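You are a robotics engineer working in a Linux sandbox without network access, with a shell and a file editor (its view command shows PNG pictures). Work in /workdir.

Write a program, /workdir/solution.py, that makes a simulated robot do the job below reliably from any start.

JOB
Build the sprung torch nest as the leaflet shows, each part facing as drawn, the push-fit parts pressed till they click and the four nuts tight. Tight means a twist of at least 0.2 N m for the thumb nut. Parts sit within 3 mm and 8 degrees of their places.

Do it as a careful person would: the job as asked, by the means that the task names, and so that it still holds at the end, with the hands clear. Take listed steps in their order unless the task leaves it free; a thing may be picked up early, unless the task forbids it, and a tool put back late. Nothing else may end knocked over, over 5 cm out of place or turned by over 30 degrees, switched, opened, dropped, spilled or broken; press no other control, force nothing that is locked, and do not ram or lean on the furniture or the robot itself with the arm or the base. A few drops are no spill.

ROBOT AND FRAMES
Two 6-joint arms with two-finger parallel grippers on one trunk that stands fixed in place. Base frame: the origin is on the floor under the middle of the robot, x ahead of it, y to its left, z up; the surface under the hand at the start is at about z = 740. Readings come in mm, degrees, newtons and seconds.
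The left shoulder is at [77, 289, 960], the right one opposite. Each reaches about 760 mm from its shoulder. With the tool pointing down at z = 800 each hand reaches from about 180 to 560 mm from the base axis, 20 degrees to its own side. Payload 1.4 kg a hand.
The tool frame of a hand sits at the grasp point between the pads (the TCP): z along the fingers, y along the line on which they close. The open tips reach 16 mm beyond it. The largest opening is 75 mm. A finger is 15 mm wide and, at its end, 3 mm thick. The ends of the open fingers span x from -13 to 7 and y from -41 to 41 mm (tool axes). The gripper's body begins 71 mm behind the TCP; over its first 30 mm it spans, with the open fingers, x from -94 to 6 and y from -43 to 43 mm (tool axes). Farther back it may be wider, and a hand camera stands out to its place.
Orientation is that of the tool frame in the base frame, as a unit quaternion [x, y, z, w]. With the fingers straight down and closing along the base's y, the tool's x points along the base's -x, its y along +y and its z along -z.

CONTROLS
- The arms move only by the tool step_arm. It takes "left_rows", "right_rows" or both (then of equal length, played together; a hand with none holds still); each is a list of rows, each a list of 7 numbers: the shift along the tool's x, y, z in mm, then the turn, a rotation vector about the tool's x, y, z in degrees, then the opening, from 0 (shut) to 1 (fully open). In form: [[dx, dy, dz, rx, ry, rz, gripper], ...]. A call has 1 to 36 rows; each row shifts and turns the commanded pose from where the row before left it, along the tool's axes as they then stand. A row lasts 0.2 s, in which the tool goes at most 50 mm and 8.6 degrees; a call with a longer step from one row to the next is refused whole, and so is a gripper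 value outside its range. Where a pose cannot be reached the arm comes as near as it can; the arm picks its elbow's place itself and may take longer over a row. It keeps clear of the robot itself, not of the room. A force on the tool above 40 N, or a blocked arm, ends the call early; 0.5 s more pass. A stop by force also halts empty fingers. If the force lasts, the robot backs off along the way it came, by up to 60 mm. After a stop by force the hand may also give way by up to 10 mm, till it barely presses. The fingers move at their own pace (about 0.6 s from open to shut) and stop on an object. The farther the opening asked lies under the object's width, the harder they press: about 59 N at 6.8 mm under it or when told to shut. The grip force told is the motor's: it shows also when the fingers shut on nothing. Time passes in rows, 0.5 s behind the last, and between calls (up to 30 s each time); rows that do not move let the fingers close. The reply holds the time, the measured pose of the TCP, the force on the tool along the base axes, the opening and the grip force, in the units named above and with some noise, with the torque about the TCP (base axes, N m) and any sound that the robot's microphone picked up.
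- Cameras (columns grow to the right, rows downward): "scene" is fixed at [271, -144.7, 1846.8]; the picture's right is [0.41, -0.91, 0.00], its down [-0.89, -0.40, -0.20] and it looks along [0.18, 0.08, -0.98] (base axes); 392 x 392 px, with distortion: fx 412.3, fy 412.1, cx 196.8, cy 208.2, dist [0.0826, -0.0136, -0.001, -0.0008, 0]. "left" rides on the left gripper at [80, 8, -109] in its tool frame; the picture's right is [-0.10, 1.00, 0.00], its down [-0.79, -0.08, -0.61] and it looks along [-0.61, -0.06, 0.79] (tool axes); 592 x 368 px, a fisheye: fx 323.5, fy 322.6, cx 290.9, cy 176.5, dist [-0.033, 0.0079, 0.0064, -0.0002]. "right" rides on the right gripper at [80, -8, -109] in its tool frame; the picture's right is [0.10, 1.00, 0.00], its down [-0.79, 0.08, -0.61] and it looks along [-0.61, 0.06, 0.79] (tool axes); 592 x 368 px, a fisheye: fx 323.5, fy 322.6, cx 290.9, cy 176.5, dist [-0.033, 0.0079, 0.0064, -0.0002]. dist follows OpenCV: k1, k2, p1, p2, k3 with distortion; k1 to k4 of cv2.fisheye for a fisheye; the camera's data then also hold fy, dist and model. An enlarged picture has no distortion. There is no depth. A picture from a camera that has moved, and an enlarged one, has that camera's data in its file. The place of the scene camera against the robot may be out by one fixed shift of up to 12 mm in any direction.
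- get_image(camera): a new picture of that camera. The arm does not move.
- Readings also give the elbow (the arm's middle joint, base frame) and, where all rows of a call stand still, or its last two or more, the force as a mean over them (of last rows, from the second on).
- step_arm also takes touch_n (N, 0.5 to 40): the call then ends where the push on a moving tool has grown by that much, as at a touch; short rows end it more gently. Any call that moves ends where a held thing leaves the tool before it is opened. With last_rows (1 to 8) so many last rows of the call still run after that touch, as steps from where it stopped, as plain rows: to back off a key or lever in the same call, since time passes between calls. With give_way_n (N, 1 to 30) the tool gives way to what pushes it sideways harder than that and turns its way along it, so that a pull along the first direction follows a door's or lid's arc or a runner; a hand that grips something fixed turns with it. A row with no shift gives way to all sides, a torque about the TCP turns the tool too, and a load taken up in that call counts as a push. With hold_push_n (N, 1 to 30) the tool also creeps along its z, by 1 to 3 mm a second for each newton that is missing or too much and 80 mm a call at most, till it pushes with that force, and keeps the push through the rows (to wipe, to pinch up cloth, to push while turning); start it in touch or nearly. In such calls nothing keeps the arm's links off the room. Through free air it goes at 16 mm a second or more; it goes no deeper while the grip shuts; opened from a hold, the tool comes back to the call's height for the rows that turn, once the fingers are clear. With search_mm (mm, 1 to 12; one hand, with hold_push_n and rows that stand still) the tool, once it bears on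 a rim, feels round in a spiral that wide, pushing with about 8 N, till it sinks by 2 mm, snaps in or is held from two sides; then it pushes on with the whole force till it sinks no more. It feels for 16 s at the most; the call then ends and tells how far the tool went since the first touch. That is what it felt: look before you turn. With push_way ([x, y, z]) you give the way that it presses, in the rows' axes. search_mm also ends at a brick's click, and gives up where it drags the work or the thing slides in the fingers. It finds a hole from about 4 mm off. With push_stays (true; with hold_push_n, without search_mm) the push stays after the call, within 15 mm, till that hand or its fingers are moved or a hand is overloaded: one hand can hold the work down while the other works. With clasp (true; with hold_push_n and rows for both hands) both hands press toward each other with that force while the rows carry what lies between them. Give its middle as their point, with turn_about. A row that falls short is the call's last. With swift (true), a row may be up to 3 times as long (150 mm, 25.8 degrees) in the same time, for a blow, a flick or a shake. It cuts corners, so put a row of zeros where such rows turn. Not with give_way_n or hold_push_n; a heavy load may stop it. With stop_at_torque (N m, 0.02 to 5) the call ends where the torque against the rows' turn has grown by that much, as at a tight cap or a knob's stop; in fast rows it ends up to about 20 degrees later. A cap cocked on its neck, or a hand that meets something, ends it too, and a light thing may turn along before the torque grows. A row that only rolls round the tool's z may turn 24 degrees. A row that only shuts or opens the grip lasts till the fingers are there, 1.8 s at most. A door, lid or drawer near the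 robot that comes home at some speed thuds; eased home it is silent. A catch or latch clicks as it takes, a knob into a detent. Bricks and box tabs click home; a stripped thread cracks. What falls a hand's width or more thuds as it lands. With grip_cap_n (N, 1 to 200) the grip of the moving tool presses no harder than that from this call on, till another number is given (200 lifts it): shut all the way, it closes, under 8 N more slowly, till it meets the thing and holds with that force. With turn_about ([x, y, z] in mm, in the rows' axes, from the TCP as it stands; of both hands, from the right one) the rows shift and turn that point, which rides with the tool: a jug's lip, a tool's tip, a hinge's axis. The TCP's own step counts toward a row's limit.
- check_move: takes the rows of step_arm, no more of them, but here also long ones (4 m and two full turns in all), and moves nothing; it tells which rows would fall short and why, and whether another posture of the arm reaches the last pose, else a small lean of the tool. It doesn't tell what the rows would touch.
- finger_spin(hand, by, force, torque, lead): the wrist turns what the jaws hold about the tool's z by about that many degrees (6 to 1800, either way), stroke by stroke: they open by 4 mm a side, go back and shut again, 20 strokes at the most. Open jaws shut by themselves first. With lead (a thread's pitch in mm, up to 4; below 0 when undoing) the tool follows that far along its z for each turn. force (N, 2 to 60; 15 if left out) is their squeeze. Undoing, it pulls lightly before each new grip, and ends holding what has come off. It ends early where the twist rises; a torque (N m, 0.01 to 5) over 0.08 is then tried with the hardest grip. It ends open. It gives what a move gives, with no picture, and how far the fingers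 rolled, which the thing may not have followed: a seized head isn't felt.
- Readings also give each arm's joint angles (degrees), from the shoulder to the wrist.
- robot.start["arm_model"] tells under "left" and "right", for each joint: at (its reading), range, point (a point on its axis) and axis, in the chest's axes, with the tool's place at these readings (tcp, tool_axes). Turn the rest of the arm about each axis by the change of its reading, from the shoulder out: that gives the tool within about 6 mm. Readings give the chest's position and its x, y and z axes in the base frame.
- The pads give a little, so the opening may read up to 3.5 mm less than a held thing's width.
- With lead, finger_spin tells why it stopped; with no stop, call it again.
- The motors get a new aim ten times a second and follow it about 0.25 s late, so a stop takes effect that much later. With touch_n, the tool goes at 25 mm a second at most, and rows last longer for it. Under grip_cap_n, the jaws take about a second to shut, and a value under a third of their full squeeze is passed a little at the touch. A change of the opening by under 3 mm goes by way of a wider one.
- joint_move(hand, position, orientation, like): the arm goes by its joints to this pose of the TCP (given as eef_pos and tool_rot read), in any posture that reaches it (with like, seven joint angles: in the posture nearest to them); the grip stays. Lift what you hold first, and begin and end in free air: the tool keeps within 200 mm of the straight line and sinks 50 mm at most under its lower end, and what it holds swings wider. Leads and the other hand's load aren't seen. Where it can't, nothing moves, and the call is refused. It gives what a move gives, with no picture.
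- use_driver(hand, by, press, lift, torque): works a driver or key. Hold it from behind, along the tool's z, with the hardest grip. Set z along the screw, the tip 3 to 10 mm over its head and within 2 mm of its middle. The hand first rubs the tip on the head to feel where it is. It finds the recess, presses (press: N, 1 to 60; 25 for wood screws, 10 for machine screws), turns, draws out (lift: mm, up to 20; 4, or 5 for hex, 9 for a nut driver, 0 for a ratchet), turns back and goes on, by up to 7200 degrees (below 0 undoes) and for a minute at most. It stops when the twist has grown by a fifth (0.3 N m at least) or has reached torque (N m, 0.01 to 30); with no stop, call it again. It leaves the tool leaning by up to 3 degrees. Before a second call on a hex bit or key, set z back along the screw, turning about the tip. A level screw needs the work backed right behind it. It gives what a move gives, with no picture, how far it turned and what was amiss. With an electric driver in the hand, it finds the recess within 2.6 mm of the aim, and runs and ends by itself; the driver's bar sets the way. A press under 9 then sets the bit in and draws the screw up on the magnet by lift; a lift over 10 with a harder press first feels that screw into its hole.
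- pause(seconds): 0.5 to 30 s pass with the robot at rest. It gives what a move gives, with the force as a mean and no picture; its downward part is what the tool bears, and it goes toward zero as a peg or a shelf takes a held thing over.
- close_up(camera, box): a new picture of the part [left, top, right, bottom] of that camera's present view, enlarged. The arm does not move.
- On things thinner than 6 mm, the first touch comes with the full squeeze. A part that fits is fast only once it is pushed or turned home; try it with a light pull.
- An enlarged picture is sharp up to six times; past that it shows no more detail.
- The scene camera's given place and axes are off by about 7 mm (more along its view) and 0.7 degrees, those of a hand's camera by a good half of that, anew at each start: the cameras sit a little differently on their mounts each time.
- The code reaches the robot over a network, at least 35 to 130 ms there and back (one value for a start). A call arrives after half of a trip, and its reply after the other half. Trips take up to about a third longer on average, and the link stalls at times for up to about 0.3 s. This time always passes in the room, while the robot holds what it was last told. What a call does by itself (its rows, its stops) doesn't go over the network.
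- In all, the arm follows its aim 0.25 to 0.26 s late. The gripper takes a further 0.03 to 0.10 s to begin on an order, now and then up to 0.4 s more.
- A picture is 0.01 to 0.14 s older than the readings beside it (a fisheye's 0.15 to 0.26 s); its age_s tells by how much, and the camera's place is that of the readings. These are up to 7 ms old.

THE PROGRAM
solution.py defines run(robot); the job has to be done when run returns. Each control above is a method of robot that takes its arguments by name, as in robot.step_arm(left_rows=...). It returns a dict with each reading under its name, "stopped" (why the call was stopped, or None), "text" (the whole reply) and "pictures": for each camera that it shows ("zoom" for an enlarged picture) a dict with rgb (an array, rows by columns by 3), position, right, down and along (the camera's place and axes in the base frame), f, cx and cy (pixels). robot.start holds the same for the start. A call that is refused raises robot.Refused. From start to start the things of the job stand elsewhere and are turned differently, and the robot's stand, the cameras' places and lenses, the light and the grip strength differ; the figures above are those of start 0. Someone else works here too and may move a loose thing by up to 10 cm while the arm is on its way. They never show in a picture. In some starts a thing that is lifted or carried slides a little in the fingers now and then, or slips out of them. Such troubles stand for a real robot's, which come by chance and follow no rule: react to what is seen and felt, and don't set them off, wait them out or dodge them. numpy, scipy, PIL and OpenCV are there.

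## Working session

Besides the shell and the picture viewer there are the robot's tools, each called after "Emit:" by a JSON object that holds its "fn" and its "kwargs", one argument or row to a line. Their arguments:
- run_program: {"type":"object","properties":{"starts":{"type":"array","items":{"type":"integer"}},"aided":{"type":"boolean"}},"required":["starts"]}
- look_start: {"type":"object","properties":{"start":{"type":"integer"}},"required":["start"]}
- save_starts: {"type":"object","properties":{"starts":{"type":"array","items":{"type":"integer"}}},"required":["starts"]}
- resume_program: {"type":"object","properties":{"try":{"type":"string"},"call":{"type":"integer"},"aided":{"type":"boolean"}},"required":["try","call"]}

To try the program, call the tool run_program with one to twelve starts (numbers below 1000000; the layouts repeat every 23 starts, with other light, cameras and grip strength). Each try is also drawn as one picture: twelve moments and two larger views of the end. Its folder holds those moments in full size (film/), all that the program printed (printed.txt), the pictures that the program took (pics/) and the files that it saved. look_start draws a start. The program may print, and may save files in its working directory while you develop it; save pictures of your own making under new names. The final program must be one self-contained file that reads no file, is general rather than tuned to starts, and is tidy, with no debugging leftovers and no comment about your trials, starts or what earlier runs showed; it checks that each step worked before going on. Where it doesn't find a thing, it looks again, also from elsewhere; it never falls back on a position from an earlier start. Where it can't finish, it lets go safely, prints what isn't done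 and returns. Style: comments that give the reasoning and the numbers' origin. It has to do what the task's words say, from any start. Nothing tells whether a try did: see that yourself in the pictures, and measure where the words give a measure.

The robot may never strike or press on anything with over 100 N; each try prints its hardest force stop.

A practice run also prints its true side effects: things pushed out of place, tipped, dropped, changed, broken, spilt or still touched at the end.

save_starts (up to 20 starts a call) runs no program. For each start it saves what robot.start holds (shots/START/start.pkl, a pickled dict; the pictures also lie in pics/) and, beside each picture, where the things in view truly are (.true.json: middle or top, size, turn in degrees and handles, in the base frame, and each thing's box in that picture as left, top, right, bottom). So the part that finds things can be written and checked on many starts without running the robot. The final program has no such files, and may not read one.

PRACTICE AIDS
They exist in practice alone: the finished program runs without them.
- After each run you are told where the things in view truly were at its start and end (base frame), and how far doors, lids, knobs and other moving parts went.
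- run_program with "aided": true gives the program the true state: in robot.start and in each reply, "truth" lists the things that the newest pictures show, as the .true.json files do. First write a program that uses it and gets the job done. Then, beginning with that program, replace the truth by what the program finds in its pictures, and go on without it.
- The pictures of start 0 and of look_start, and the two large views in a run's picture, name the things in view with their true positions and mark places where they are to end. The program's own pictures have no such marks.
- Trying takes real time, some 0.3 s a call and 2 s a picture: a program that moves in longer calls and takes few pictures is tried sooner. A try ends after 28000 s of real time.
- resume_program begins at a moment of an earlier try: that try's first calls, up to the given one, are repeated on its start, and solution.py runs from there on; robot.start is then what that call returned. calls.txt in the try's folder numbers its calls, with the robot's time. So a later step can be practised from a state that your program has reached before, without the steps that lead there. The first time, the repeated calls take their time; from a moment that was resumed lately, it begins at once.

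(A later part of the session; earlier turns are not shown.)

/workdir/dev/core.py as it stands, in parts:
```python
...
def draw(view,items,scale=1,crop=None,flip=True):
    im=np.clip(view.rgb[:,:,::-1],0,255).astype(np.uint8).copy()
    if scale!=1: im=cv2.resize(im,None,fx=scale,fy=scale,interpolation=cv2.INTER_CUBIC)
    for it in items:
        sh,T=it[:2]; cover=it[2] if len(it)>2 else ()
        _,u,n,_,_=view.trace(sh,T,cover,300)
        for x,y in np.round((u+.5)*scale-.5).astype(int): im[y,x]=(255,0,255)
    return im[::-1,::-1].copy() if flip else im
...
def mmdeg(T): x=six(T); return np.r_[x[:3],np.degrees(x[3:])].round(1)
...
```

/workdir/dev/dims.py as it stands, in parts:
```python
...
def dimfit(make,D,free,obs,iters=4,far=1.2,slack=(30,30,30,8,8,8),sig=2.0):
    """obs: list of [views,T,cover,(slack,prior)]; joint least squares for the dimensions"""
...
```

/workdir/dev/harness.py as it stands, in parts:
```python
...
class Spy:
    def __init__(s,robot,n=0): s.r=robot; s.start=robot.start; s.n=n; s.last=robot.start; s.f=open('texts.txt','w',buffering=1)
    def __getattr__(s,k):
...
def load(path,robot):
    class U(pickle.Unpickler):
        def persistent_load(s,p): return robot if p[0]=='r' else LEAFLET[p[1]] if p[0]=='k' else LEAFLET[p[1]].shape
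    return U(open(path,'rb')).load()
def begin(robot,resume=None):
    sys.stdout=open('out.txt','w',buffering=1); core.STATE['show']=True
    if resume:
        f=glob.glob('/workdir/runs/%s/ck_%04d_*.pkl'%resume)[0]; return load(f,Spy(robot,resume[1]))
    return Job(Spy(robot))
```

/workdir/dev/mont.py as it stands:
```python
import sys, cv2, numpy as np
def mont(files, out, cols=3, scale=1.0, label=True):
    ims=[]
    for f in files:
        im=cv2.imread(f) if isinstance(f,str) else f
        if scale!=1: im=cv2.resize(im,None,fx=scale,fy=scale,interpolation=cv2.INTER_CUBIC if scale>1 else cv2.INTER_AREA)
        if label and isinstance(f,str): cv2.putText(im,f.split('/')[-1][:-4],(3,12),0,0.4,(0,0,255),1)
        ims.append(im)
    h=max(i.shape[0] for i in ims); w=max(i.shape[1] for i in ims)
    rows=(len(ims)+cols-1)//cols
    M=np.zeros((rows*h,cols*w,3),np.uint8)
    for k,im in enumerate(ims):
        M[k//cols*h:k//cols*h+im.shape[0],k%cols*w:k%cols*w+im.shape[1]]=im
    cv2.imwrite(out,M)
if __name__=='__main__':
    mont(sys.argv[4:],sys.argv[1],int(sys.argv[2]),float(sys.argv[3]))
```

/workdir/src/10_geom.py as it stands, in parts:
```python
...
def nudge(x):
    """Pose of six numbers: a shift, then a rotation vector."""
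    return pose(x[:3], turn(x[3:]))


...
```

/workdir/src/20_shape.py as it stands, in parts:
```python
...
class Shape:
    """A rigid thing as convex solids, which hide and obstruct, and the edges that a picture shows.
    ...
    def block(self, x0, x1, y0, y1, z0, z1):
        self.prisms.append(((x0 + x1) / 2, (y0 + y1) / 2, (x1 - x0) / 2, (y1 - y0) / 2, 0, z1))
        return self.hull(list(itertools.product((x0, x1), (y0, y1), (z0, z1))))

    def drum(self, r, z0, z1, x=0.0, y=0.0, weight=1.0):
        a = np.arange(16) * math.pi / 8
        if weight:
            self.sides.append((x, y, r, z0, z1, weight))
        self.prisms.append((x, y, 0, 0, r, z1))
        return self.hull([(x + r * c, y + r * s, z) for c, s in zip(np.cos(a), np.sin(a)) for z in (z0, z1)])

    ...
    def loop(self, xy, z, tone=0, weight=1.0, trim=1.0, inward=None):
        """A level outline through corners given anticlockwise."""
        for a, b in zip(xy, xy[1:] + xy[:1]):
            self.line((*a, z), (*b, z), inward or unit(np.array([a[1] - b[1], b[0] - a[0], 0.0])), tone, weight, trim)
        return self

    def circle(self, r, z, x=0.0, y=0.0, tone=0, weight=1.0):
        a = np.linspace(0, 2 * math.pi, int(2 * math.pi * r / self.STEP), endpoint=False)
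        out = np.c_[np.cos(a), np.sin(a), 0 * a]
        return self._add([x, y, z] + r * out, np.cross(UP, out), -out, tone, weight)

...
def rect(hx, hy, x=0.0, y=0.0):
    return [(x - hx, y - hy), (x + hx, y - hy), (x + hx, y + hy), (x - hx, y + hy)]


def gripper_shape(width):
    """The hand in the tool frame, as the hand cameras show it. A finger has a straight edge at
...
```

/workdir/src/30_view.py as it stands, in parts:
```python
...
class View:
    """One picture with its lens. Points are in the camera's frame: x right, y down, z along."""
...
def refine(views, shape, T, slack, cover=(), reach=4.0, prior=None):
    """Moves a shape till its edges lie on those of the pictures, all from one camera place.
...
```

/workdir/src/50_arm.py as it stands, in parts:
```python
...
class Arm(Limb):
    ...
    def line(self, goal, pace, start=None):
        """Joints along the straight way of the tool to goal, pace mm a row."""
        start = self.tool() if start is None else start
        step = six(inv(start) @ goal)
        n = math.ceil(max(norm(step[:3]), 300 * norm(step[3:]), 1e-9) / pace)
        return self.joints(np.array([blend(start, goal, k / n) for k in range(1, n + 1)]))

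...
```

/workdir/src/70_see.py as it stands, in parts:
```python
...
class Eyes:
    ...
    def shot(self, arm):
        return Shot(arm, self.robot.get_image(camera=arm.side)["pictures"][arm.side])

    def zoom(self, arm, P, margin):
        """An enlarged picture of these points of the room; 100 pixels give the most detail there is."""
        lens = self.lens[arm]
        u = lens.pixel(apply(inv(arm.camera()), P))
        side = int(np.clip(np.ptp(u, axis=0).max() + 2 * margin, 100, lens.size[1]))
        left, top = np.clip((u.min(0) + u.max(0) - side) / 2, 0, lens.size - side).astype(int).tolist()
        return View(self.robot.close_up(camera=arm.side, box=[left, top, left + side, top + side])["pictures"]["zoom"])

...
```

```bash
cd /workdir/runs; sed -n '/ leg /,$p' 021_start11/out.txt | grep -v "surprise\|in hand\|sight" | cut -c1-150; tail -12 021_start0/out.txt | cut -c1-250; cd 021_start1/dbg; ls | tr '\n' ' '; python3 /workdir/dev/mont.py /workdir/v/a.png 3 0.8 $(ls *sightz.jpg | sed -n '4p;5p;8p') $(ls *hand.jpg | sed -n '5p;6p;9p')
```

```text
[22 31s r61 c18] leg limit switch left last (523,118) h-20 t35 q[-21  44  87  13   1  -1] (544,-48) h-37 t35 q[-35  62  46  36   3   1]
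[25 53s r77 c21] locate limit switch [0.75 0.3  0.23 0.44 0.27 0.27 0.23 0.2 ] [4.96 0.95 2.59] z 2.6 yaw 171 lean 0.5
[25 53s r77 c21] leg limit switch left last (534,123) h-99 t35 q[-13  62  46  67  37  85] (543,-51) h-7 t35 q[-39  66  38  44 -16 -27]
[27 61s r84 c21] locate limit switch [0.68] [ 1.9   3.51 -1.05] z 1.5 yaw 171 lean 0.6
[29 64s r86 c21]   at grasp [-1.   0.2 -0.  -0.3  0.  -0.1] [ 0.06 -0.86  0.61]
[30 65s r87 c21]   width 27.3 28.0
[33 73s r101 c22]   aim 0 miss [-1.72  1.03] clear 1.7 [  1.3   2.5   7.8 -11.4   0.1  -2.6] [0.16 0.53 0.08]
[36 81s r113 c24]   aim 1 miss [ 3.6  -0.14] clear 4.3 [ 0.6 -3.2  6.6 -7.2 -0.6 -1.6] [ 0.42 -1.03 -0.7 ]
[39 86s r122 c24]   aim 2 miss [-3.33  1.12] clear 3.9 [ 2.1  5.4 12.9 -2.2 -0.6 -2.1] [0.38 1.3  0.46]
[42 90s r129 c25]   aim 3 miss [-0.87  0.74] clear 5.4 [ 1.9  2.6 11.7 -0.5  0.1 -0.8] [0.53 0.42 0.02]
[45 92s r134 c27]   aim 4 miss [ 0.03 -0.83] clear 5.5 [ 0.2  1.2 10.5 -0.9  0.6 -0.9] [ 0.54 -0.12  0.19]
[48 94s r139 c27]   aim 5 miss [-0.75  0.76] clear 5.4 [ 1.9  2.5 11.6 -0.7  0.3 -1.2] [ 0.53  0.38 -0.01]
[51 96s r143 c28]   aim 6 miss [-0.19  0.19] clear 5.4 [ 1.2  1.6 10.8 -1.   0.5 -1.4] [ 0.53  0.09 -0.  ]
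[52 99s r146 c28]   dipped [ 0.9 -0.2  1.4 -1.4  0.8 -1.4] of 5.199999999999999 [0.3, 1.5, 1.8] []
[54 99s r149 c29]   seen [ 0.6 -2.4  2.  -1.2  1.2 -1.7] of 5.199999999999999
[55 102s r152 c29]   down [-1.  -1.5  0.5 -0.2  0.4 -0.3] [-2.0, 1.5, 4.8] []
[56 103s r153 c29]   pressed 6 [-0.9 -2.2 -0.5 -0.3  0.3 -0.1] [-1.1, 1.0, 8.2] []
[57 104s r154 c29]   pressed 9 [-0.7 -3.  -2.3 -0.6  0.3 -0. ] [-6.2, 4.5, 11.0] []
[60 105s r159 c30]   seated [ 0.4 -1.9  1.9 -0.   0.5  0.2]
[63 110s r163 c31] leg stop buffer right last (424,53) h40 t30 q[44 48 76 26  1  3] (551,-3) h33 t30 q[31 61 46 42 -3 -2]
[66 118s r170 c32] locate stop buffer [0.98 0.98 0.98] [1.77 4.08 2.51] z 2.5 yaw 0 lean 0.5
[68 121s r172 c32]   at grasp [-0.1  1.2  0.1  0.  -0.  -0.1] [-0.71  0.99 -0.02]
[69 122s r173 c32]   width 16.7 18.0
[72 126s r180 c32]   aim 0 miss [ 1.89 -1.58] clear 8.9 [ 0.1  3.  20.7 -0.3 -0.1  0.1] [ 0.9  -0.19  0.7 ]
[75 128s r185 c34]   aim 1 miss [ 0.09 -0.71] clear 8.7 [ 2.   2.4 20.8 -0.5 -0.6 -0.1] [0.88 0.07 0.2 ]
[78 131s r190 c34]   aim 2 miss [1.76 1.44] clear 9.5 [ 0.6  0.1 20.7 -1.1 -0.3 -0.3] [ 0.97 -0.57 -0.1 ]
[81 133s r195 c36]   aim 3 miss [-0.11 -0.27] clear 9.6 [ 2.5  2.2 21.7 -0.6 -0.6 -0.2] [0.97 0.06 0.05]
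[82 136s r198 c36]   dipped [ 0.3  0.5 12.5 -1.  -0.  -0.3] of 12.0 [-3.8, -2.4, 5.0] []
[84 136s r201 c36]   seen [ 0.8  0.7 13.2 -0.9 -0.2 -0. ] of 12.0
[87 138s r206 c37]   aim 0 miss [1.5  0.21] clear 1.7 [-1.1 -0.2 13.2 -0.7  0.3  0.3] [ 0.17 -0.35  0.17]
[90 141s r211 c38]   aim 1 miss [-0.83 -1.17] clear 8.6 [ 3.   3.  21.1 -0.1 -0.1 -0.1] [0.87 0.34 0.18]
[93 143s r216 c39]   aim 2 miss [-0.28  0.47] clear 8.6 [ 2.5  1.2 20.6 -0.6  0.1 -0.3] [ 0.88 -0.   -0.16]
[96 145s r221 c41]   aim 3 miss [-0.12 -0.63] clear 7.5 [ 2.   2.1 19.7 -0.3  0.3 -0. ] [0.76 0.11 0.15]
[99 148s r227 c42]   aim 4 miss [3.03 1.34] clear 8.3 [-1.  -0.3 19.1 -0.7  0.8 -0.1] [ 0.84 -0.82  0.11]
[102 150s r232 c43]   aim 5 miss [1.29 0.64] clear 8.6 [ 0.8  0.8 20.  -0.6  0.5 -0.3] [ 0.87 -0.36  0.03]
[105 152s r236 c44]   aim 6 miss [-1.69 -1.07] clear 8.7 [ 3.9  3.1 21.5 -0.  -0.2 -0.3] [0.88 0.51 0.02]
[108 155s r242 c45]   aim 7 miss [-0.38 -0.24] clear 8.0 [ 2.4  1.9 20.2 -0.3  0.2 -0.3] [0.81 0.11 0.  ]
[109 158s r245 c45]   dipped [ 1.   1.8 13.5 -0.5  0.5 -0.3] of 12.0 [4.2, 2.0, 3.5] []
[111 158s r248 c46]   seen [ 1.5  1.1 14.1 -0.5  0.4 -0.2] of 12.0
[114 160s r254 c47]   aim 0 miss [-1.13 -0.71] clear 2.4 [ 1.8  1.4 14.9 -0.2  0.2  0.2] [0.24 0.34 0.01]
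[117 162s r259 c48]   aim 1 miss [0.69 0.23] clear -0.3 [-0.8 -0.4 11.5 -0.6  0.6  0.1] [-0.03 -0.18  0.05]
[120 165s r265 c49]   aim 2 miss [1.08 0.45] clear 7.9 [ 0.9  0.9 19.4 -0.4  0.2 -0. ] [ 0.8  -0.29  0.05]
[123 167s r270 c50]   aim 3 miss [-0.1  -0.29] clear 7.6 [ 2.   1.8 19.7 -0.2 -0.  -0. ] [0.77 0.06 0.06]
[124 170s r273 c50]   dipped [ 1.7  1.5 13.3 -0.4  0.4 -0.2] of 12.0 [-8.0, -4.7, 2.8] []
[126 170s r276 c51]   seen [ 1.9  1.6 14.1 -0.3  0.2  0. ] of 12.0
[129 172s r280 c52]   aim 0 miss [-0.01 -0.7 ] clear 3.1 [ 0.8  1.3 15.3  0.1 -0.   0.2] [0.31 0.1  0.18]
[132 175s r286 c53]   aim 1 miss [0.97 0.47] clear 4.1 [ 0.1  0.2 15.7 -0.3  0.3  0.2] [ 0.42 -0.27  0.03]
[135 177s r291 c54]   aim 2 miss [-1.33 -0.9 ] clear 4.2 [ 2.4  2.  16.8  0.1 -0.2  0.2] [0.42 0.41 0.03]
[138 179s r296 c55]   aim 3 miss [-0.24 -0.2 ] clear 4.7 [ 1.4  1.2 16.8 -0.1  0.   0.1] [0.47 0.08 0.02]
[139 182s r298 c55]   dipped [ 1.6  0.9 13.2 -0.3  0.2  0.1] of 12.0 [-3.9, -2.1, 2.8] []
[141 182s r301 c56]   seen [ 1.8  1.4 13.9 -0.2  0.2  0.2] of 12.0
Traceback (most recent call last):
  File "solution.py", line 9, in run
    job.install(kind,seat); save(job,kind.name)
    ~~~~~~~~~~~^^^^^^^^^^^
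  File "/workdir/dev/../src/80_work.py", line 143, in install
    self.fit(leg, seat, host)
    ~~~~~~~~^^^^^^^^^^^^^^^^^
  File "/workdir/dev/../src/80_work.py", line 121, in fit
    raise Trouble(f"the {kind.name} does not go on")
core.Trouble: the stop buffer does not go on
    ~~~~~~~~~~~~~~~^^
  File "/workdir/dev/../src/70_see.py", line 207, in survey
    self.take_stock(shots + self.tour(self.DETOUR))
                            ~~~~~~~~~^^^^^^^^^^^^^
  File "/workdir/dev/../src/70_see.py", line 190, in tour
    self.go(arm, pose((x, side * y, z), attitude(side * heading, tilt)), arm.FULL)
    ~~~~~~~^^^^^^^^^^^^^^^^^^^^^^^^^^^^^^^^^^^^^^^^^^^^^^^^^^^^^^^^^^^^^^^^^^^^^^^
  File "/workdir/dev/../src/80_work.py", line 18, in go
    path = self.bench.route(arm, goal, arm.width if self.held else max(opening, arm.width), self.held, self.grip)
  File "/workdir/dev/../src/60_world.py", line 190, in route
    raise Trouble(f"a pose is out of the {arm.side} arm's reach")
core.Trouble: a pose is out of the left arm's reach
0024_locate.jpg 0024_locate.pkl 0026_locate.jpg 0026_locate.pkl 0033_hand.jpg 0033_hand.pkl 0039_locate.jpg 0039_locate.pkl 0047_hand.jpg 0047_hand.pkl 0047_sight.jpg 0047_sight.pkl 0047_sightz.jpg 0050_hand.jpg 0050_hand.pkl 0050_sight.jpg 0050_sight.pkl 0050_sightz.jpg 0053_hand.jpg 0053_hand.pkl 0053_sight.jpg 0053_sight.pkl 0053_sightz.jpg 0056_hand.jpg 0056_hand.pkl 0056_sight.jpg 0056_sight.pkl 0056_sightz.jpg 0059_hand.jpg 0059_hand.pkl 0059_sight.jpg 0059_sight.pkl 0059_sightz.jpg 0062_hand.jpg 0062_hand.pkl 0062_sight.jpg 0062_sight.pkl 0062_sightz.jpg 0065_hand.jpg 0065_hand.pkl 0065_sight.jpg 0065_sight.pkl 0065_sightz.jpg 0068_hand.jpg 0068_hand.pkl 0068_sight.jpg 0068_sight.pkl 0068_sightz.jpg 0071_hand.jpg 0071_hand.pkl 0071_sight.jpg 0071_sight.pkl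 0071_sightz.jpg 0074_hand.jpg 0074_hand.pkl 0074_sight.jpg 0074_sight.pkl 0074_sightz.jpg 0077_hand.jpg 0077_hand.pkl 0077_sight.jpg 0077_sight.pkl 0077_sightz.jpg 0080_hand.jpg 0080_hand.pkl 0080_sight.jpg 0080_sight.pkl 0080_sightz.jpg 0083_hand.jpg 0083_hand.pkl 0083_sight.jpg 0083_sight.pkl 0083_sightz.jpg 0086_hand.jpg 0086_hand.pkl 0086_sight.jpg 0086_sight.pkl 0086_sightz.jpg 0089_hand.jpg 0089_hand.pkl 0089_sight.jpg 0089_sight.pkl 0089_sightz.jpg 0092_hand.jpg 0092_hand.pkl 0092_sight.jpg 0092_sight.pkl 0092_sightz.jpg 0095_hand.jpg 0095_hand.pkl 0095_sight.jpg 0095_sight.pkl 0095_sightz.jpg 
```

View /workdir/v/a.png

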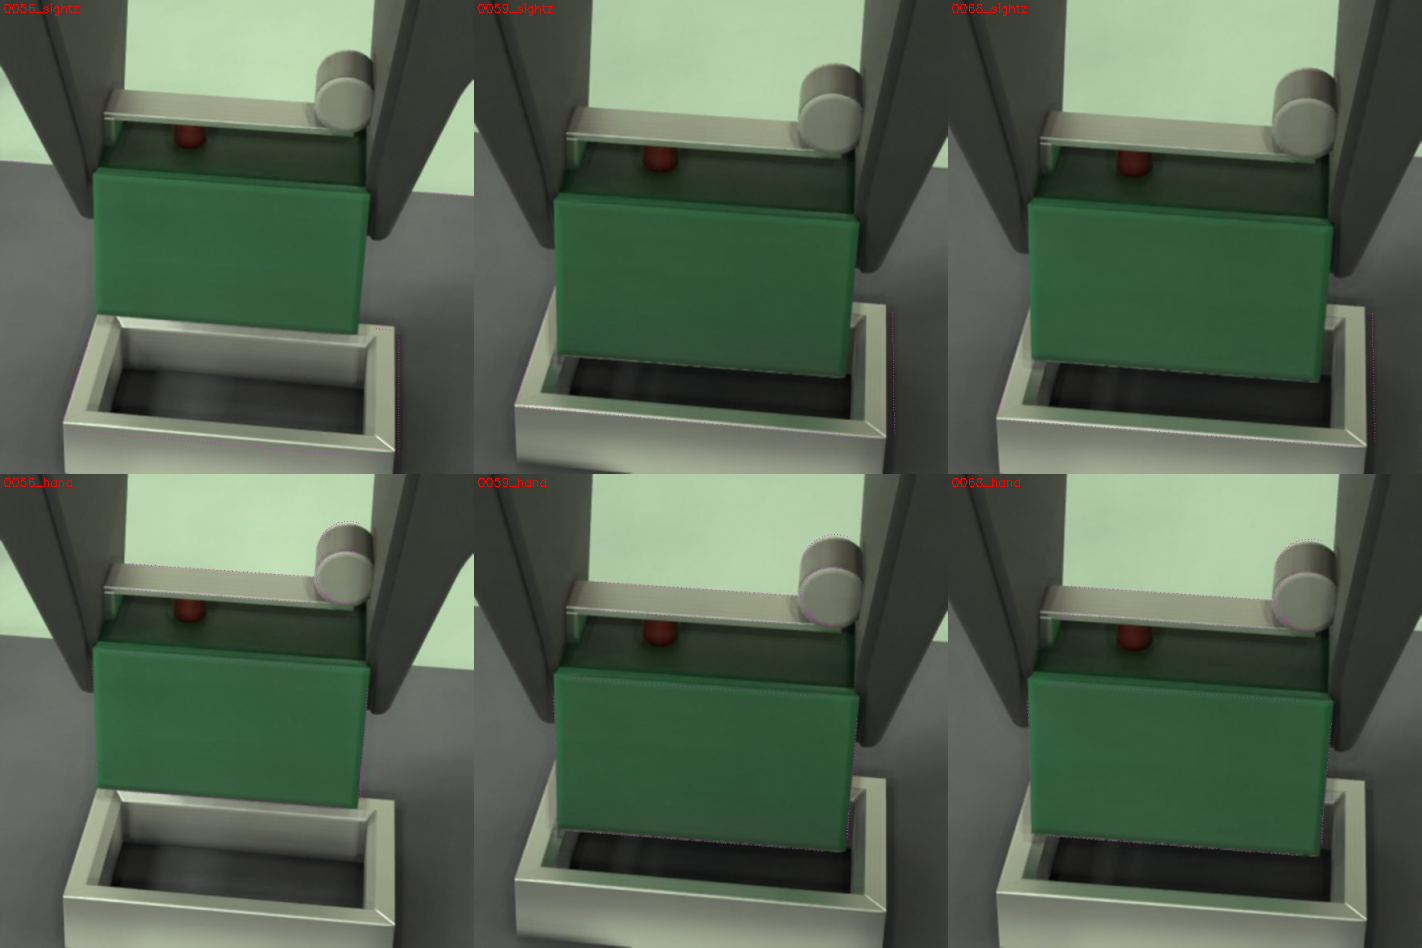

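```bash
cd /workdir/dev; ls ../runs/021_start1/pics | sed -n '28,44p' | tr '\n' ' '; cat ../runs/021_start1/pics/$(ls ../runs/021_start1/pics | grep zoom | grep json | tail -1); cat ../runs/021_start1/pics/$(ls ../runs/021_start1/pics | grep right | grep json | tail -1); cat dims.py; python3 mont.py ../v/a.png 2 1.3 ../runs/021_start1/dbg/0059_sight.jpg ../runs/021_start11/dbg/0060_sight.jpg ../runs/021_start11/dbg/0060_sightz.jpg ../runs/021_start11/dbg/0084_sightz.jpg
```

```text
030_zoom.png 033_zoom.json 033_zoom.png 042_zoom.json 042_zoom.png 049_zoom.json 049_zoom.png 059_right.json 059_right.png 060_zoom.json 060_zoom.png 062_right.json 062_right.png 063_zoom.json 063_zoom.png 065_right.json 065_right.png {"position": [432.2, -118.9, 862.5], "right": [-0.0673, 0.9967, -0.0448], "down": [0.5278, 0.0736, 0.8462], "along": [0.8467, 0.0333, -0.5311], "f": 1842.9, "cx": 271.1, "cy": 519.4, "age_s": 0.172}{"position": [432.2, -118.9, 862.5], "right": [-0.0673, 0.9967, -0.0448], "down": [0.5278, 0.0736, 0.8462], "along": [0.8467, 0.0333, -0.5311], "f": 323.5, "cx": 290.9, "cy": 176.5, "fy": 322.6, "dist": [-0.033, 0.0079, 0.0064, -0.0002], "model": "fisheye", "age_s": 0.182}from core import *
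def dimfit(make,D,free,obs,iters=4,far=1.2,slack=(30,30,30,8,8,8),sig=2.0):
    """obs: list of [views,T,cover,(slack,prior)]; joint least squares for the dimensions"""
    D={k:v+(np.random.rand()*.02 if k in free else 0) for k,v in D.items()}; D0=dict(D)
    for it in range(iters):
        sh=make(D); alts=[make({**D,k:D[k]+1e-5}) for k in free]
        H=np.eye(len(free))/sig**2; g=np.array([(D0[k]-D[k])/sig**2 for k in free]); shares=[]
        for o in obs:
            sl,pr=(o[3],o[4]) if len(o)>3 else (slack,None)
            f=refine(o[0],sh,o[1],sl,o[2],2.0,pr); o[1]=T=f.T; shares.append(f.share); AA=[];rr=[];ww=[]
            for v in o[0]:
                P,u,n,tone,w=v.trace(sh,T,o[2]); 
                dP=[v.trace(a,T,o[2])[0] for a in alts]
                if any(len(x)!=len(P) for x in dP) or len(P)<8: continue
                zoom=v.focal[0]/323.5; span=max(2,far*zoom); steps=np.arange(-span-.5,span+.6,.25); G=v.contrast(u,n,tone,steps)
                peak=(G[:,1:-1]>=G[:,:-2])&(G[:,1:-1]>G[:,2:]); vote=np.sqrt(G[:,1:-1])*peak*np.exp(-.7*(steps[1:-1]/span)**2); k=vote.argmax(1)+1
                s=steps[k]; seen=np.clip((G[np.arange(len(k)),k]-1.5)/4,0,1)*(vote.max(1)>0); sg=.25+.09*zoom
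                Y=apply(T,P); pull=np.stack([((v.pixel(Y+.01*T[:3,a])-u)*n).sum(1)/.01 for a in range(3)],1)
                AA.append(np.c_[pull,np.cross(P,pull),np.stack([((x-P)*pull).sum(1)/1e-5 for x in dP],1)]/sg); rr.append(s/sg); ww.append(w*seen/(1+(s/sg/2.5)**2)**2*min(1,100/w.sum()))
            if not AA: continue
            A=np.vstack(AA); r=np.concatenate(rr); w=np.concatenate(ww); N=A.T@(A*w[:,None]); b=A.T@(w*r)
            hold=np.diag(1/np.r_[sl[:3],np.radians(sl[3:])]**2); N[:6,:6]+=hold
            if pr is not None: b[:6]-=hold@six(inv(pr)@T)
            K=np.linalg.solve(N[:6,:6],N[:6,6:]); H+=N[6:,6:]-N[6:,:6]@K; g+=b[6:]-K.T@b[:6]
        x=np.linalg.solve(H,g)
        for k,dx in zip(free,x): D[k]+=dx
    sd=np.sqrt(np.diag(np.linalg.inv(H)))
    print('share %.2f'%np.mean(shares),' '.join('%s=%.2f(%.2f)'%(k,D[k],e) for k,e in zip(free,sd)))
    return D
```

View /workdir/v/a.png

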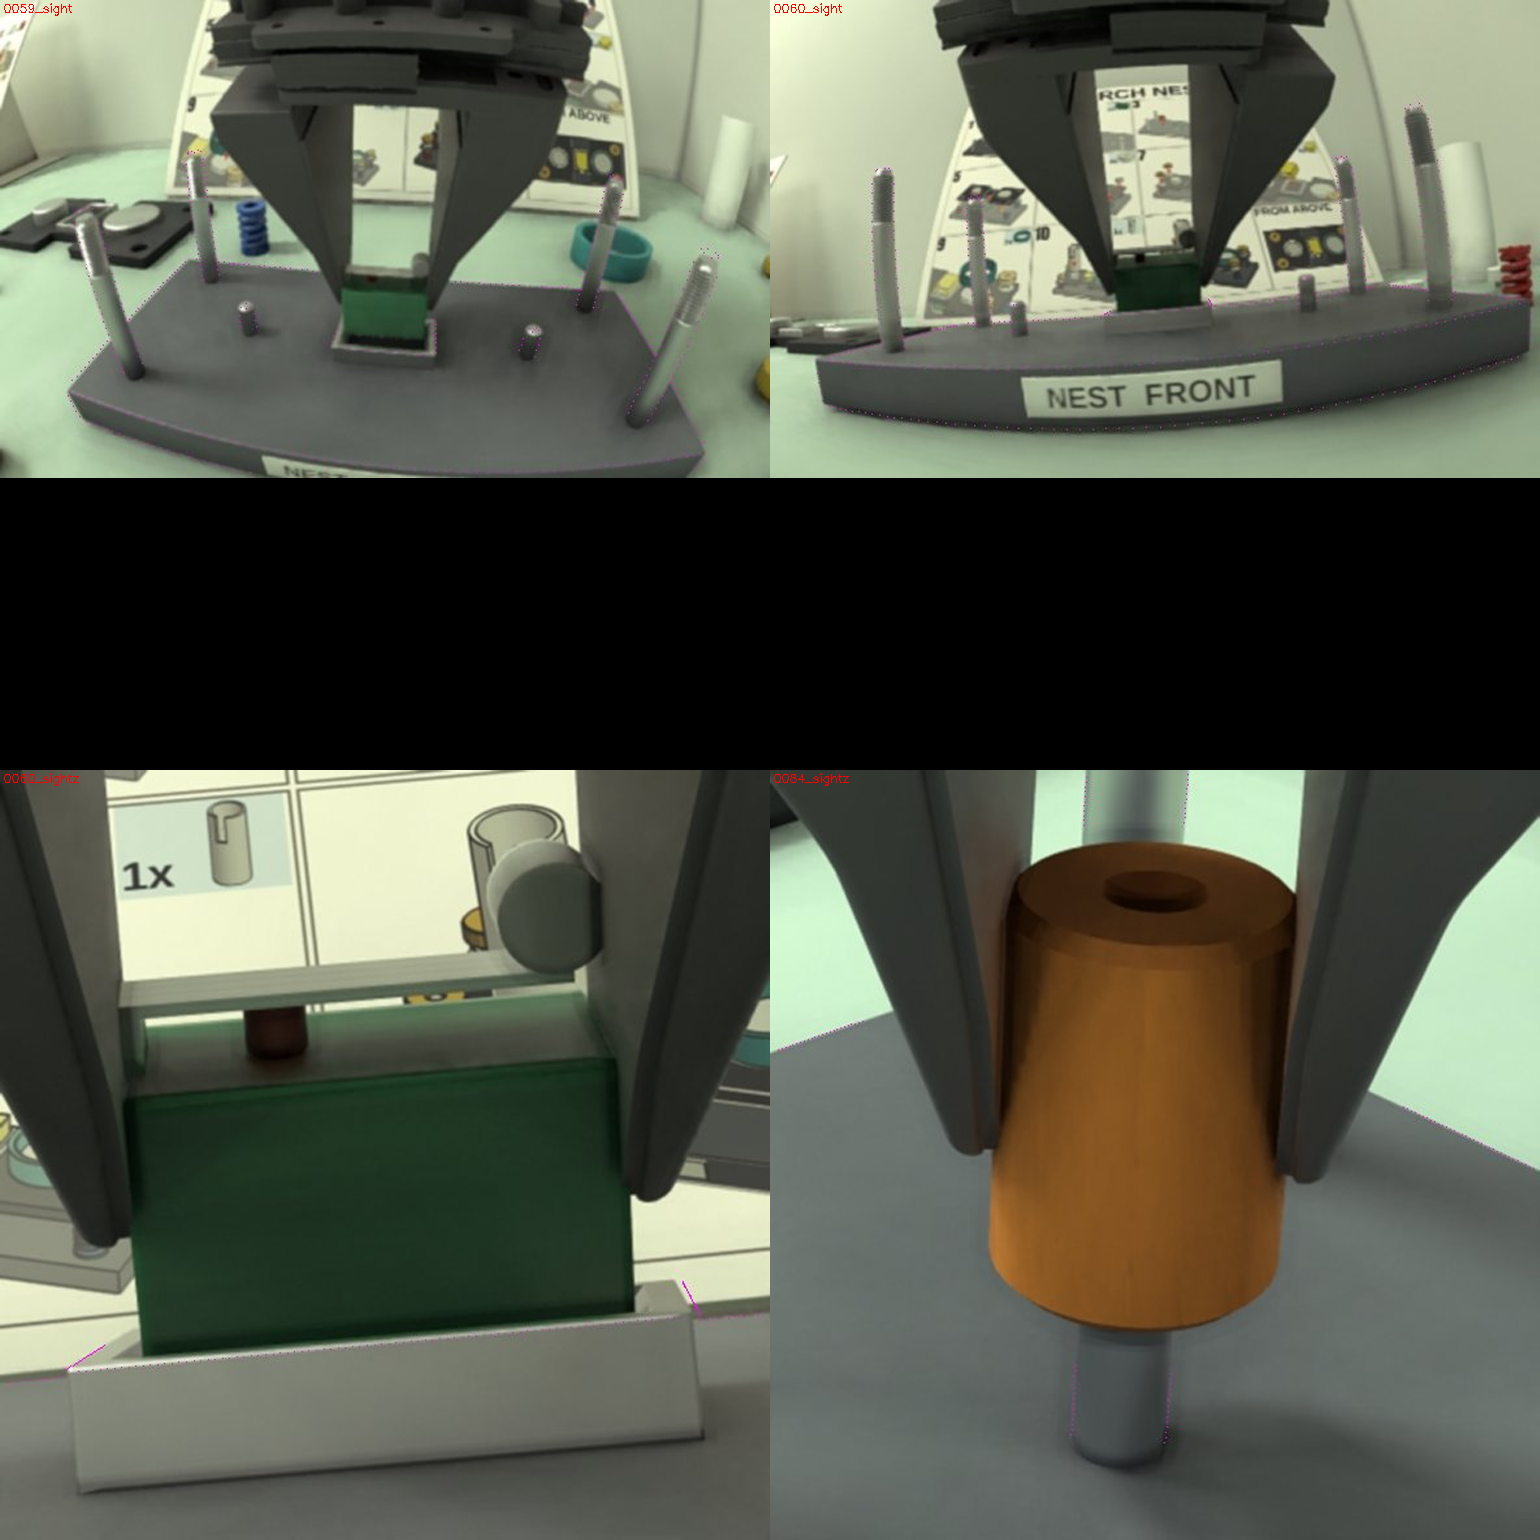

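```bash
cd /workdir/dev; cat > data.py <<'E'
from core import *
import json
def pictures(run):
    d='/workdir/runs/%s/'%run
    calls=[l.split() for l in open(d+'texts.txt') if l.startswith('#')]
    ns=[int(c[0][1:]) for c in calls if c[1] in('get_image','close_up')]
    fs=[f for f in sorted(glob.glob(d+'pics/*.png'),key=lambda f:int(os.path.basename(f).split('_')[0])) if not os.path.basename(f).startswith('000')]
    assert len(ns)==len(fs),(len(ns),len(fs))
    return dict(zip(ns,fs))
def view(f):
    p=json.load(open(f[:-4]+'.json')); p['rgb']=cv2.imread(f)[:,:,::-1]; return View(p)
KIND={k.name:k for k in LEAFLET}
def sights(run):
    P=pictures(run); out=[]
    for f in sorted(glob.glob('/workdir/runs/%s/dbg/*_sight.pkl'%run)):
        n=int(os.path.basename(f)[:4]); s=pickle.load(open(f,'rb')); h=f.replace('_sight','_hand')
        h=pickle.load(open(h,'rb')) if os.path.exists(h) else None
        out.append(dict(run=run,n=n,whole=view(P[n-1]),zoom=view(P[n]),B=s['T'],hand=h,s=s))
    return out
def cover_of(d,held=True):
    h=d['hand']; return [(gripper_shape(h['width']),inv(h['mount']))]+([(KIND[h['kind']].shape,h['T'])] if held else [])
E
cat > t5.py <<'E'
from data import *
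import time
rng=np.random.default_rng(0)
for run in ('021_start1','021_start11'):
  for d in sights(run)[::3]:
    cov=cover_of(d); fits=[]; t=time.time()
    for k in range(12):
        S=d['B']@nudge(rng.normal(size=6)*[1.5,1.5,1.5,.02,.02,.02]*(k>0))
        fits.append(refine([d['whole']],BASE,S,[6,6,4,1.5,1.5,1.5],cov,10,d['B']))
    fits.sort(key=lambda f:-f.share)
    print(run,d['n'],'%.2fs'%((time.time()-t)/12),np.array([f.share for f in fits]),mmdeg(inv(d['B'])@fits[0].T),'part',mmdeg(inv(fits[0].T)@d['hand']['T']))
E
python3 t5.py
```

```text
021_start1 47 0.13s [0.76 0.76 0.76 0.76 0.76 0.76 0.76 0.76 0.76 0.76 0.76 0.75] [ 0.6 -0.9  0.9 -0.3 -0.1 -0.2] part [-0.1  0.2 32.2  2.2 -0.3  0.4]
021_start1 56 0.13s [0.79 0.78 0.78 0.78 0.78 0.78 0.78 0.78 0.78 0.77 0.77 0.77] [ 0.1 -0.4  0.1 -0.5  0.   0.1] part [-1.3  3.8 32.8  2.7  0.2  0.5]
021_start1 65 0.13s [0.77 0.77 0.76 0.76 0.76 0.76 0.76 0.76 0.76 0.76 0.76 0.76] [-0.2  0.5 -1.   0.6 -0.  -0.2] part [-1.   2.5 31.5  0.3  0.4  0.1]
021_start1 74 0.13s [0.8  0.8  0.8  0.8  0.8  0.8  0.8  0.8  0.8  0.8  0.8  0.79] [ 0.1 -0.   0.  -0.   0.   0. ] part [-1.1  3.8 30.7 -0.1  0.1 -0.2]
021_start1 83 0.13s [0.77 0.77 0.77 0.77 0.77 0.77 0.77 0.77 0.77 0.76 0.76 0.76] [-0.2  0.6 -1.   0.7 -0.1 -0.2] part [-0.3  2.  29.5 -0.4 -0.1 -0.3]
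021_start1 92 0.14s [0.78 0.78 0.78 0.78 0.78 0.78 0.78 0.78 0.78 0.77 0.71 0.56] [-0.1 -0.  -0.9 -0.4 -0.2 -0.2] part [ 0.2  0.6 25.9 -0.8 -0.1  0.1]
021_start11 33 0.14s [0.73 0.72 0.72 0.72 0.72 0.72 0.72 0.72 0.72 0.72 0.72 0.31] [-0.2  0.1 -0.7  0.  -0.1 -0.1] part [  1.4   2.5  26.5 -11.4   0.1  -2.5]
021_start11 42 0.15s [0.7  0.7  0.69 0.68 0.61 0.53 0.52 0.52 0.51 0.5  0.44 0.41] [ 0.2 -0.2 -0.2 -0.3  0.   0.2] part [ 1.6  2.7 29.9 -0.3  0.1 -0.9]
021_start11 51 0.15s [0.69 0.69 0.69 0.69 0.69 0.69 0.69 0.69 0.54 0.54 0.42 0.38] [ 0.2 -0.2 -0.2 -0.3  0.   0.2] part [ 1.   1.7 29.  -0.6  0.5 -1.5]
021_start11 72 0.15s [0.8  0.8  0.8  0.8  0.8  0.8  0.8  0.79 0.79 0.46 0.46 0.45] [ 0.2 -0.3  0.3 -0.2 -0.4 -0.2] part [-55.    0.1  36.7   0.3  -0.2  90.3]
021_start11 81 0.15s [0.81 0.8  0.8  0.79 0.78 0.78 0.78 0.78 0.55 0.55 0.46 0.28] [ 0.2 -0.4  0.4 -0.2 -0.4 -0.3] part [-54.2   2.5  37.7   0.5  -0.9  90. ]
021_start11 90 0.15s [0.82 0.82 0.82 0.82 0.82 0.81 0.81 0.81 0.81 0.81 0.55 0.54] [ 0.2 -0.4  0.4 -0.2 -0.4 -0.3] part [-55.1   3.   37.1   0.4  -0.   90.2]
021_start11 99 0.12s [0.8  0.79 0.79 0.79 0.79 0.79 0.79 0.79 0.79 0.79 0.78 0.36] [ 0.2 -0.  -0.  -0.1 -0.3 -0.1] part [-51.8  -1.1  35.3  -0.9   0.2  90. ]
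021_start11 108 0.14s [0.83 0.83 0.83 0.83 0.82 0.82 0.82 0.81 0.81 0.6  0.43 0.33] [ 0.1 -0.2  0.2 -0.1 -0.3 -0.2] part [-53.8   2.4  36.3  -0.   -0.   89.9]
021_start11 117 0.12s [0.79 0.79 0.79 0.79 0.79 0.79 0.79 0.79 0.79 0.79 0.79 0.44] [ 0.3 -0.5  0.4 -0.2 -0.4 -0.3] part [-51.7  -0.7  27.4  -0.5   0.1  90.4]
021_start11 126 0.12s [0.81 0.8  0.8  0.8  0.8  0.8  0.8  0.8  0.8  0.8  0.8  0.45] [ 0.2 -0.2  0.1 -0.1 -0.3 -0.2] part [-53.6   1.9  30.3  -0.    0.   90.2]
021_start11 135 0.15s [0.78 0.78 0.78 0.78 0.78 0.78 0.78 0.78 0.78 0.78 0.78 0.47] [ 0.2 -0.4  0.3 -0.2 -0.3 -0.2] part [-54.1   2.5  32.9   0.6  -0.   90.4]
```

```bash
cd /workdir/dev; cat > t6.py <<'E'
from data import *
from dims import dimfit
def make(D):
    s = Shape().block(-110, 110, -52, 52, 0, DECK).loop(rect(D['hx'], D['hy']), D['deck'], trim=3)
    s.loop(rect(110, 52), D['foot'], tone=-1, inward=(0, 0, 1), trim=3, weight=0.5)
    for x, y in rect(110, 52):
        s.line((x, y, 0), (x, y, DECK), trim=2, weight=0.5)
    for x, y in rect(D['px'],D['py']):
        s.drum(D['pr'], DECK, 58, x, y).drum(D['tr'],58,POST_TOP-2.5,x,y).circle(D['tip'], D['top'], x, y, weight=3).circle(4,D['thread'],x,y,weight=2)
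    for x, y in [(-D['pinx'],0),(D['pinx'],0)]:
        s.drum(D['pinr'], DECK, PIN_TOP - 1.5, x, y, weight=0.5).circle(D['pint'], D['pintop'], x, y)
    s.block(-17.2, 17.2, -10.2, 10.2, DECK, 23).loop(rect(D['kx'], D['ky']), D['ktop'], tone=1, weight=2)
    s.loop(rect(D['kx'],D['ky']),DECK+0.1,inward=(0,0,1),tone=1)
    for x,y in rect(D['kx'],D['ky']): s.line((x,y,DECK),(x,y,23))
    a,lo,hi=D['lx'],D['llo'],D['lhi']
    s.line((-a,-52.1,lo),(a,-52.1,lo),(0,0,1),1).line((-a,-52.1,hi),(a,-52.1,hi),(0,0,-1),1).line((-a,-52.1,lo),(-a,-52.1,hi),(1,0,0),1,3).line((a,-52.1,lo),(a,-52.1,hi),(-1,0,0),1,3)
    return s
D=dict(hx=110,hy=52,deck=16,foot=.5,px=86,py=34,pr=3.95,tr=3.95,tip=2.9,top=77.6,thread=58,pinx=52,pinr=3,pint=1.6,pintop=28,kx=17.4,ky=10.4,ktop=23.2,lx=27,llo=2,lhi=14)
if __name__=='__main__':
    S=sights('021_start1')[::4]+sights('021_start11')[::3]
    obs=[]
    for d in S:
        cov=cover_of(d); f=refine([d['whole']],BASE,d['B'],[6,6,4,1.5,1.5,1.5],cov,10); obs.append([[d['whole'],d['zoom']],f.T,cov])
    ims=[draw(o[0][0],[(make(D),o[1],o[2])],2) for o in (obs[1],obs[6],obs[10])]
    mont(ims,'../v/a.png',1)
E
python3 t6.py
```

```text
(no output)
```

View /workdir/v/a.png

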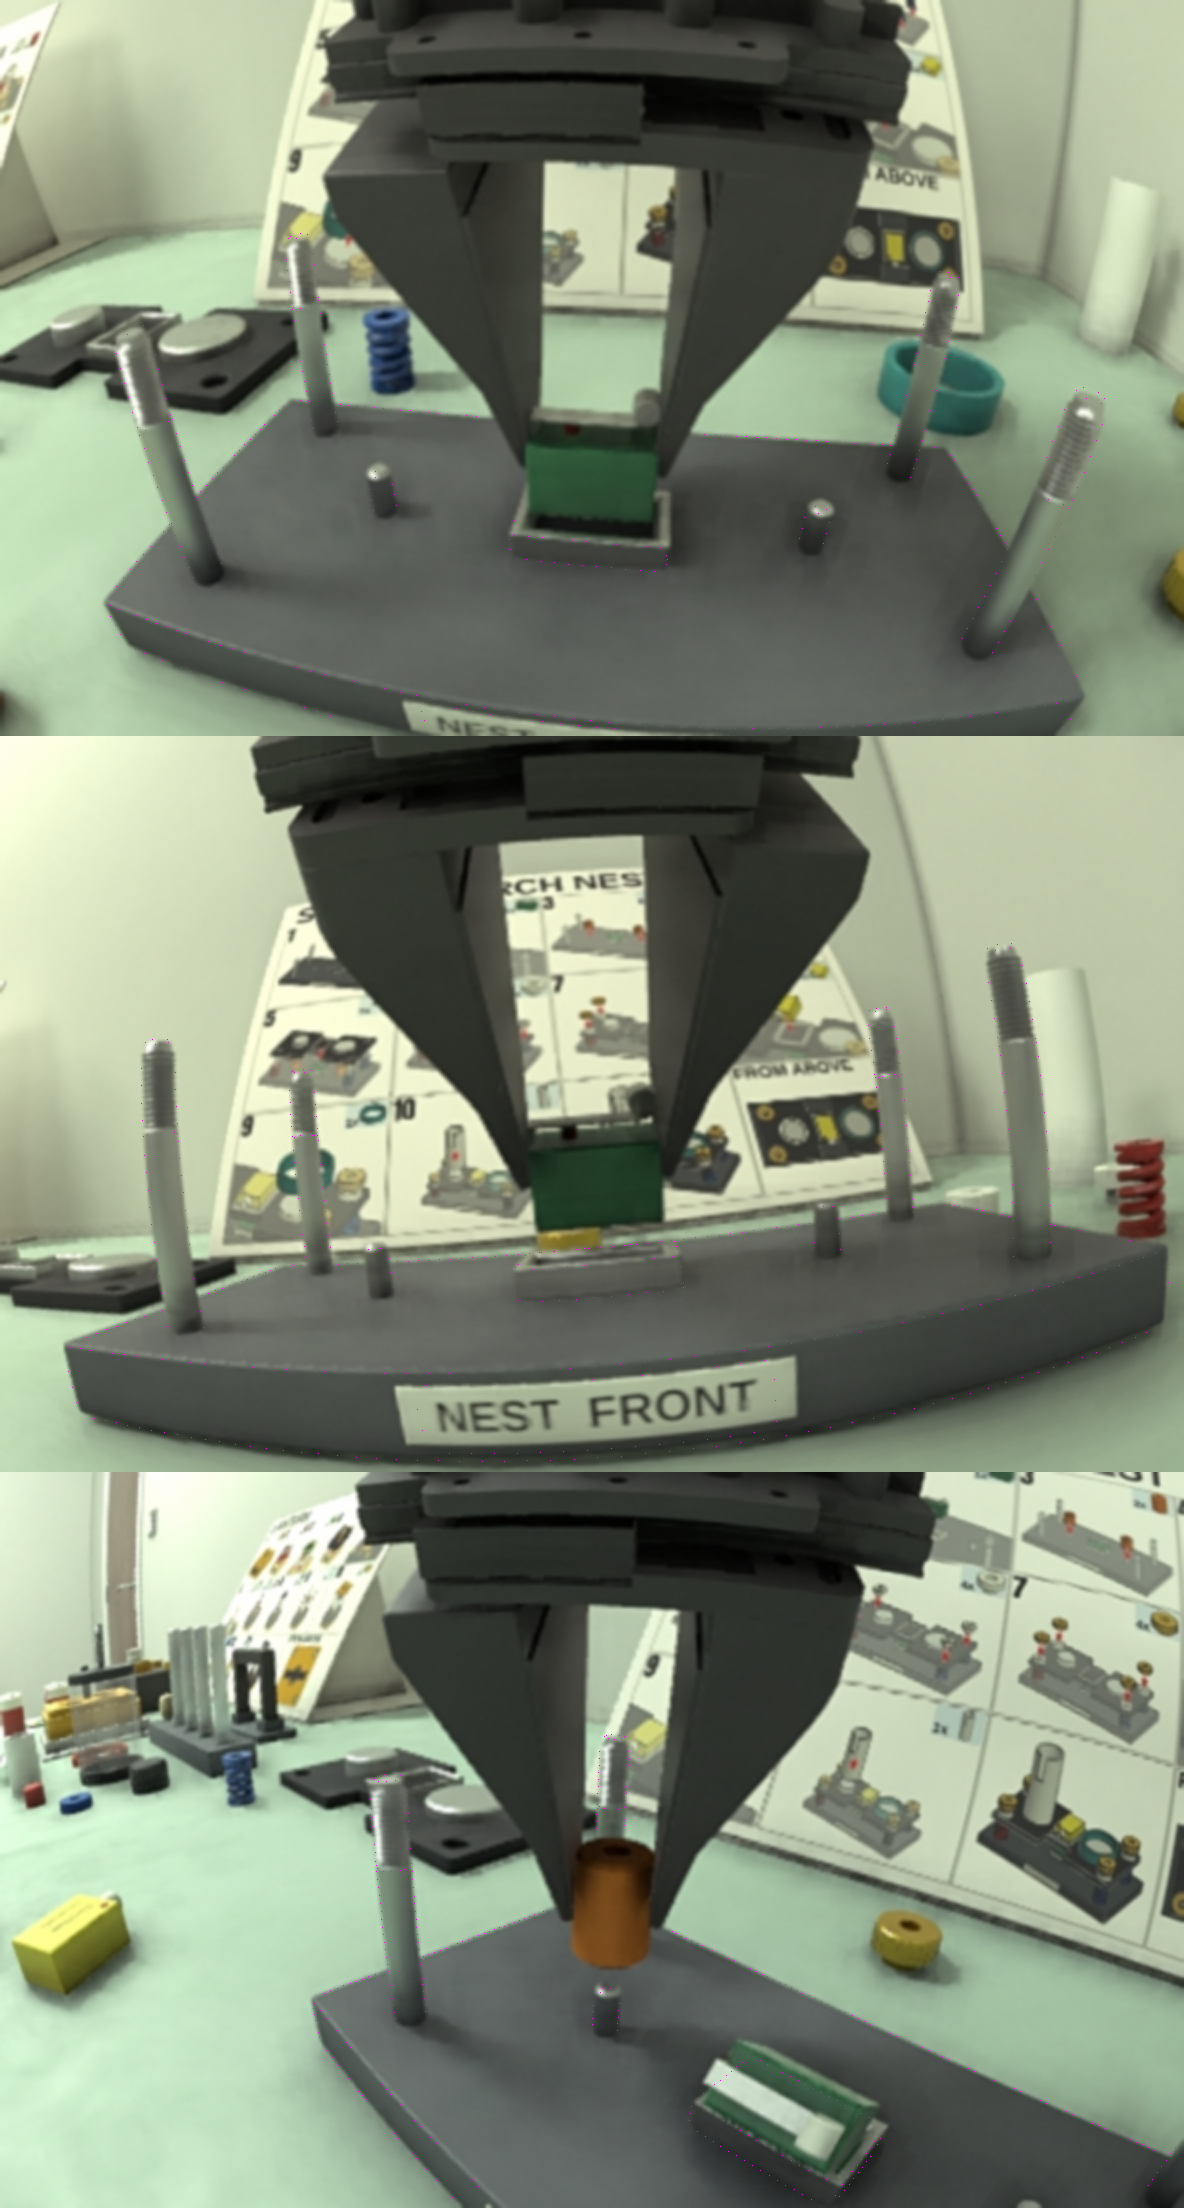

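```bash
cd /workdir/dev; cat > t7.py <<'E'
from t6 import *
S=sights('021_start1')[::3]+sights('021_start11')[:10:2]+sights('021_start11')[10::5]
obs=[]
for d in S:
    cov=cover_of(d); f=refine([d['whole']],BASE,d['B'],[6,6,4,1.5,1.5,1.5],cov,10); obs.append([[d['whole']],f.T,cov])
D.update(lx=26,llo=4,lhi=13.5)
free=[k for k in D if k not in('hx',)]
D=dimfit(make,D,free,obs,3,3.0)
D=dimfit(make,D,free,obs,3,1.5)
for o,d in zip(obs,S): o[0].append(d['zoom'])
D=dimfit(make,D,free,obs,4,0.8)
ims=[draw(o[0][1],[(make(D),o[1],o[2])],1.3) for o in (obs[1],obs[4],obs[8],obs[11])]
mont(ims,'../v/a.png',2)
for o,d in zip(obs,S): print(d['n'],mmdeg(inv(o[1])@d['hand']['T']))
E
time python3 t7.py
```

```text
share 0.78 hy=51.87(0.04) deck=14.75(0.07) foot=-0.18(0.08) px=86.29(0.05) py=34.11(0.02) pr=3.96(0.01) tr=3.73(0.02) tip=2.86(0.03) top=76.20(0.07) thread=57.27(0.07) pinx=52.12(0.05) pinr=2.95(0.04) pint=1.93(0.08) pintop=26.71(0.09) kx=17.46(0.02) ky=10.39(0.07) ktop=22.05(0.05) lx=26.20(0.25) llo=2.38(0.07) lhi=12.64(0.07)
share 0.79 hy=51.88(0.03) deck=14.74(0.07) foot=-0.18(0.07) px=86.36(0.04) py=34.11(0.02) pr=3.97(0.01) tr=3.72(0.02) tip=2.92(0.03) top=76.15(0.07) thread=57.31(0.07) pinx=52.15(0.05) pinr=2.96(0.04) pint=2.03(0.07) pintop=26.75(0.09) kx=17.48(0.02) ky=10.35(0.07) ktop=22.05(0.05) lx=26.20(0.36) llo=2.35(0.07) lhi=12.62(0.07)
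share 0.74 hy=51.78(0.03) deck=14.75(0.05) foot=-0.11(0.05) px=86.42(0.05) py=34.02(0.02) pr=4.00(0.01) tr=3.70(0.02) tip=2.88(0.03) top=76.34(0.05) thread=57.66(0.05) pinx=52.28(0.03) pinr=2.94(0.01) pint=1.95(0.02) pintop=27.28(0.05) kx=17.40(0.01) ky=9.74(0.05) ktop=22.56(0.04) lx=26.17(0.34) llo=2.42(0.05) lhi=12.68(0.05)
47 [ 0.4  0.  31.2  1.7 -0.   0.6]
56 [-1.   3.5 32.   2.6  0.3  0.6]
65 [-0.8  2.3 30.7  0.3  0.5  0.1]
74 [-0.9  3.5 29.7 -0.3  0.1 -0.2]
83 [-0.   1.7 28.8 -0.4 -0.  -0.2]
92 [ 0.5  0.2 25.  -1.3  0.1  0.3]
33 [  1.6   2.5  25.7 -11.    0.1  -2.5]
39 [ 2.2  4.8 29.4 -2.8 -0.6 -2. ]
45 [-0.   0.9 27.9 -0.3  0.6 -1.1]
51 [ 0.9  1.4 28.2 -0.4  0.4 -1.7]
60 [ 0.3 -2.1 19.5  0.9  0.4 -0. ]
75 [-54.5   2.1  35.8   0.8  -0.8  90.3]
90 [-55.1   3.   36.3   0.4  -0.2  90.2]
105 [-55.1   4.   36.5   0.7  -0.2  90.1]
120 [-53.    1.   34.4  -0.1  -0.2  90.3]
135 [-54.1   2.4  32.1   0.6  -0.1  90.4]
real	1m17.874s
user	1m16.600s
sys	0m1.110s
```

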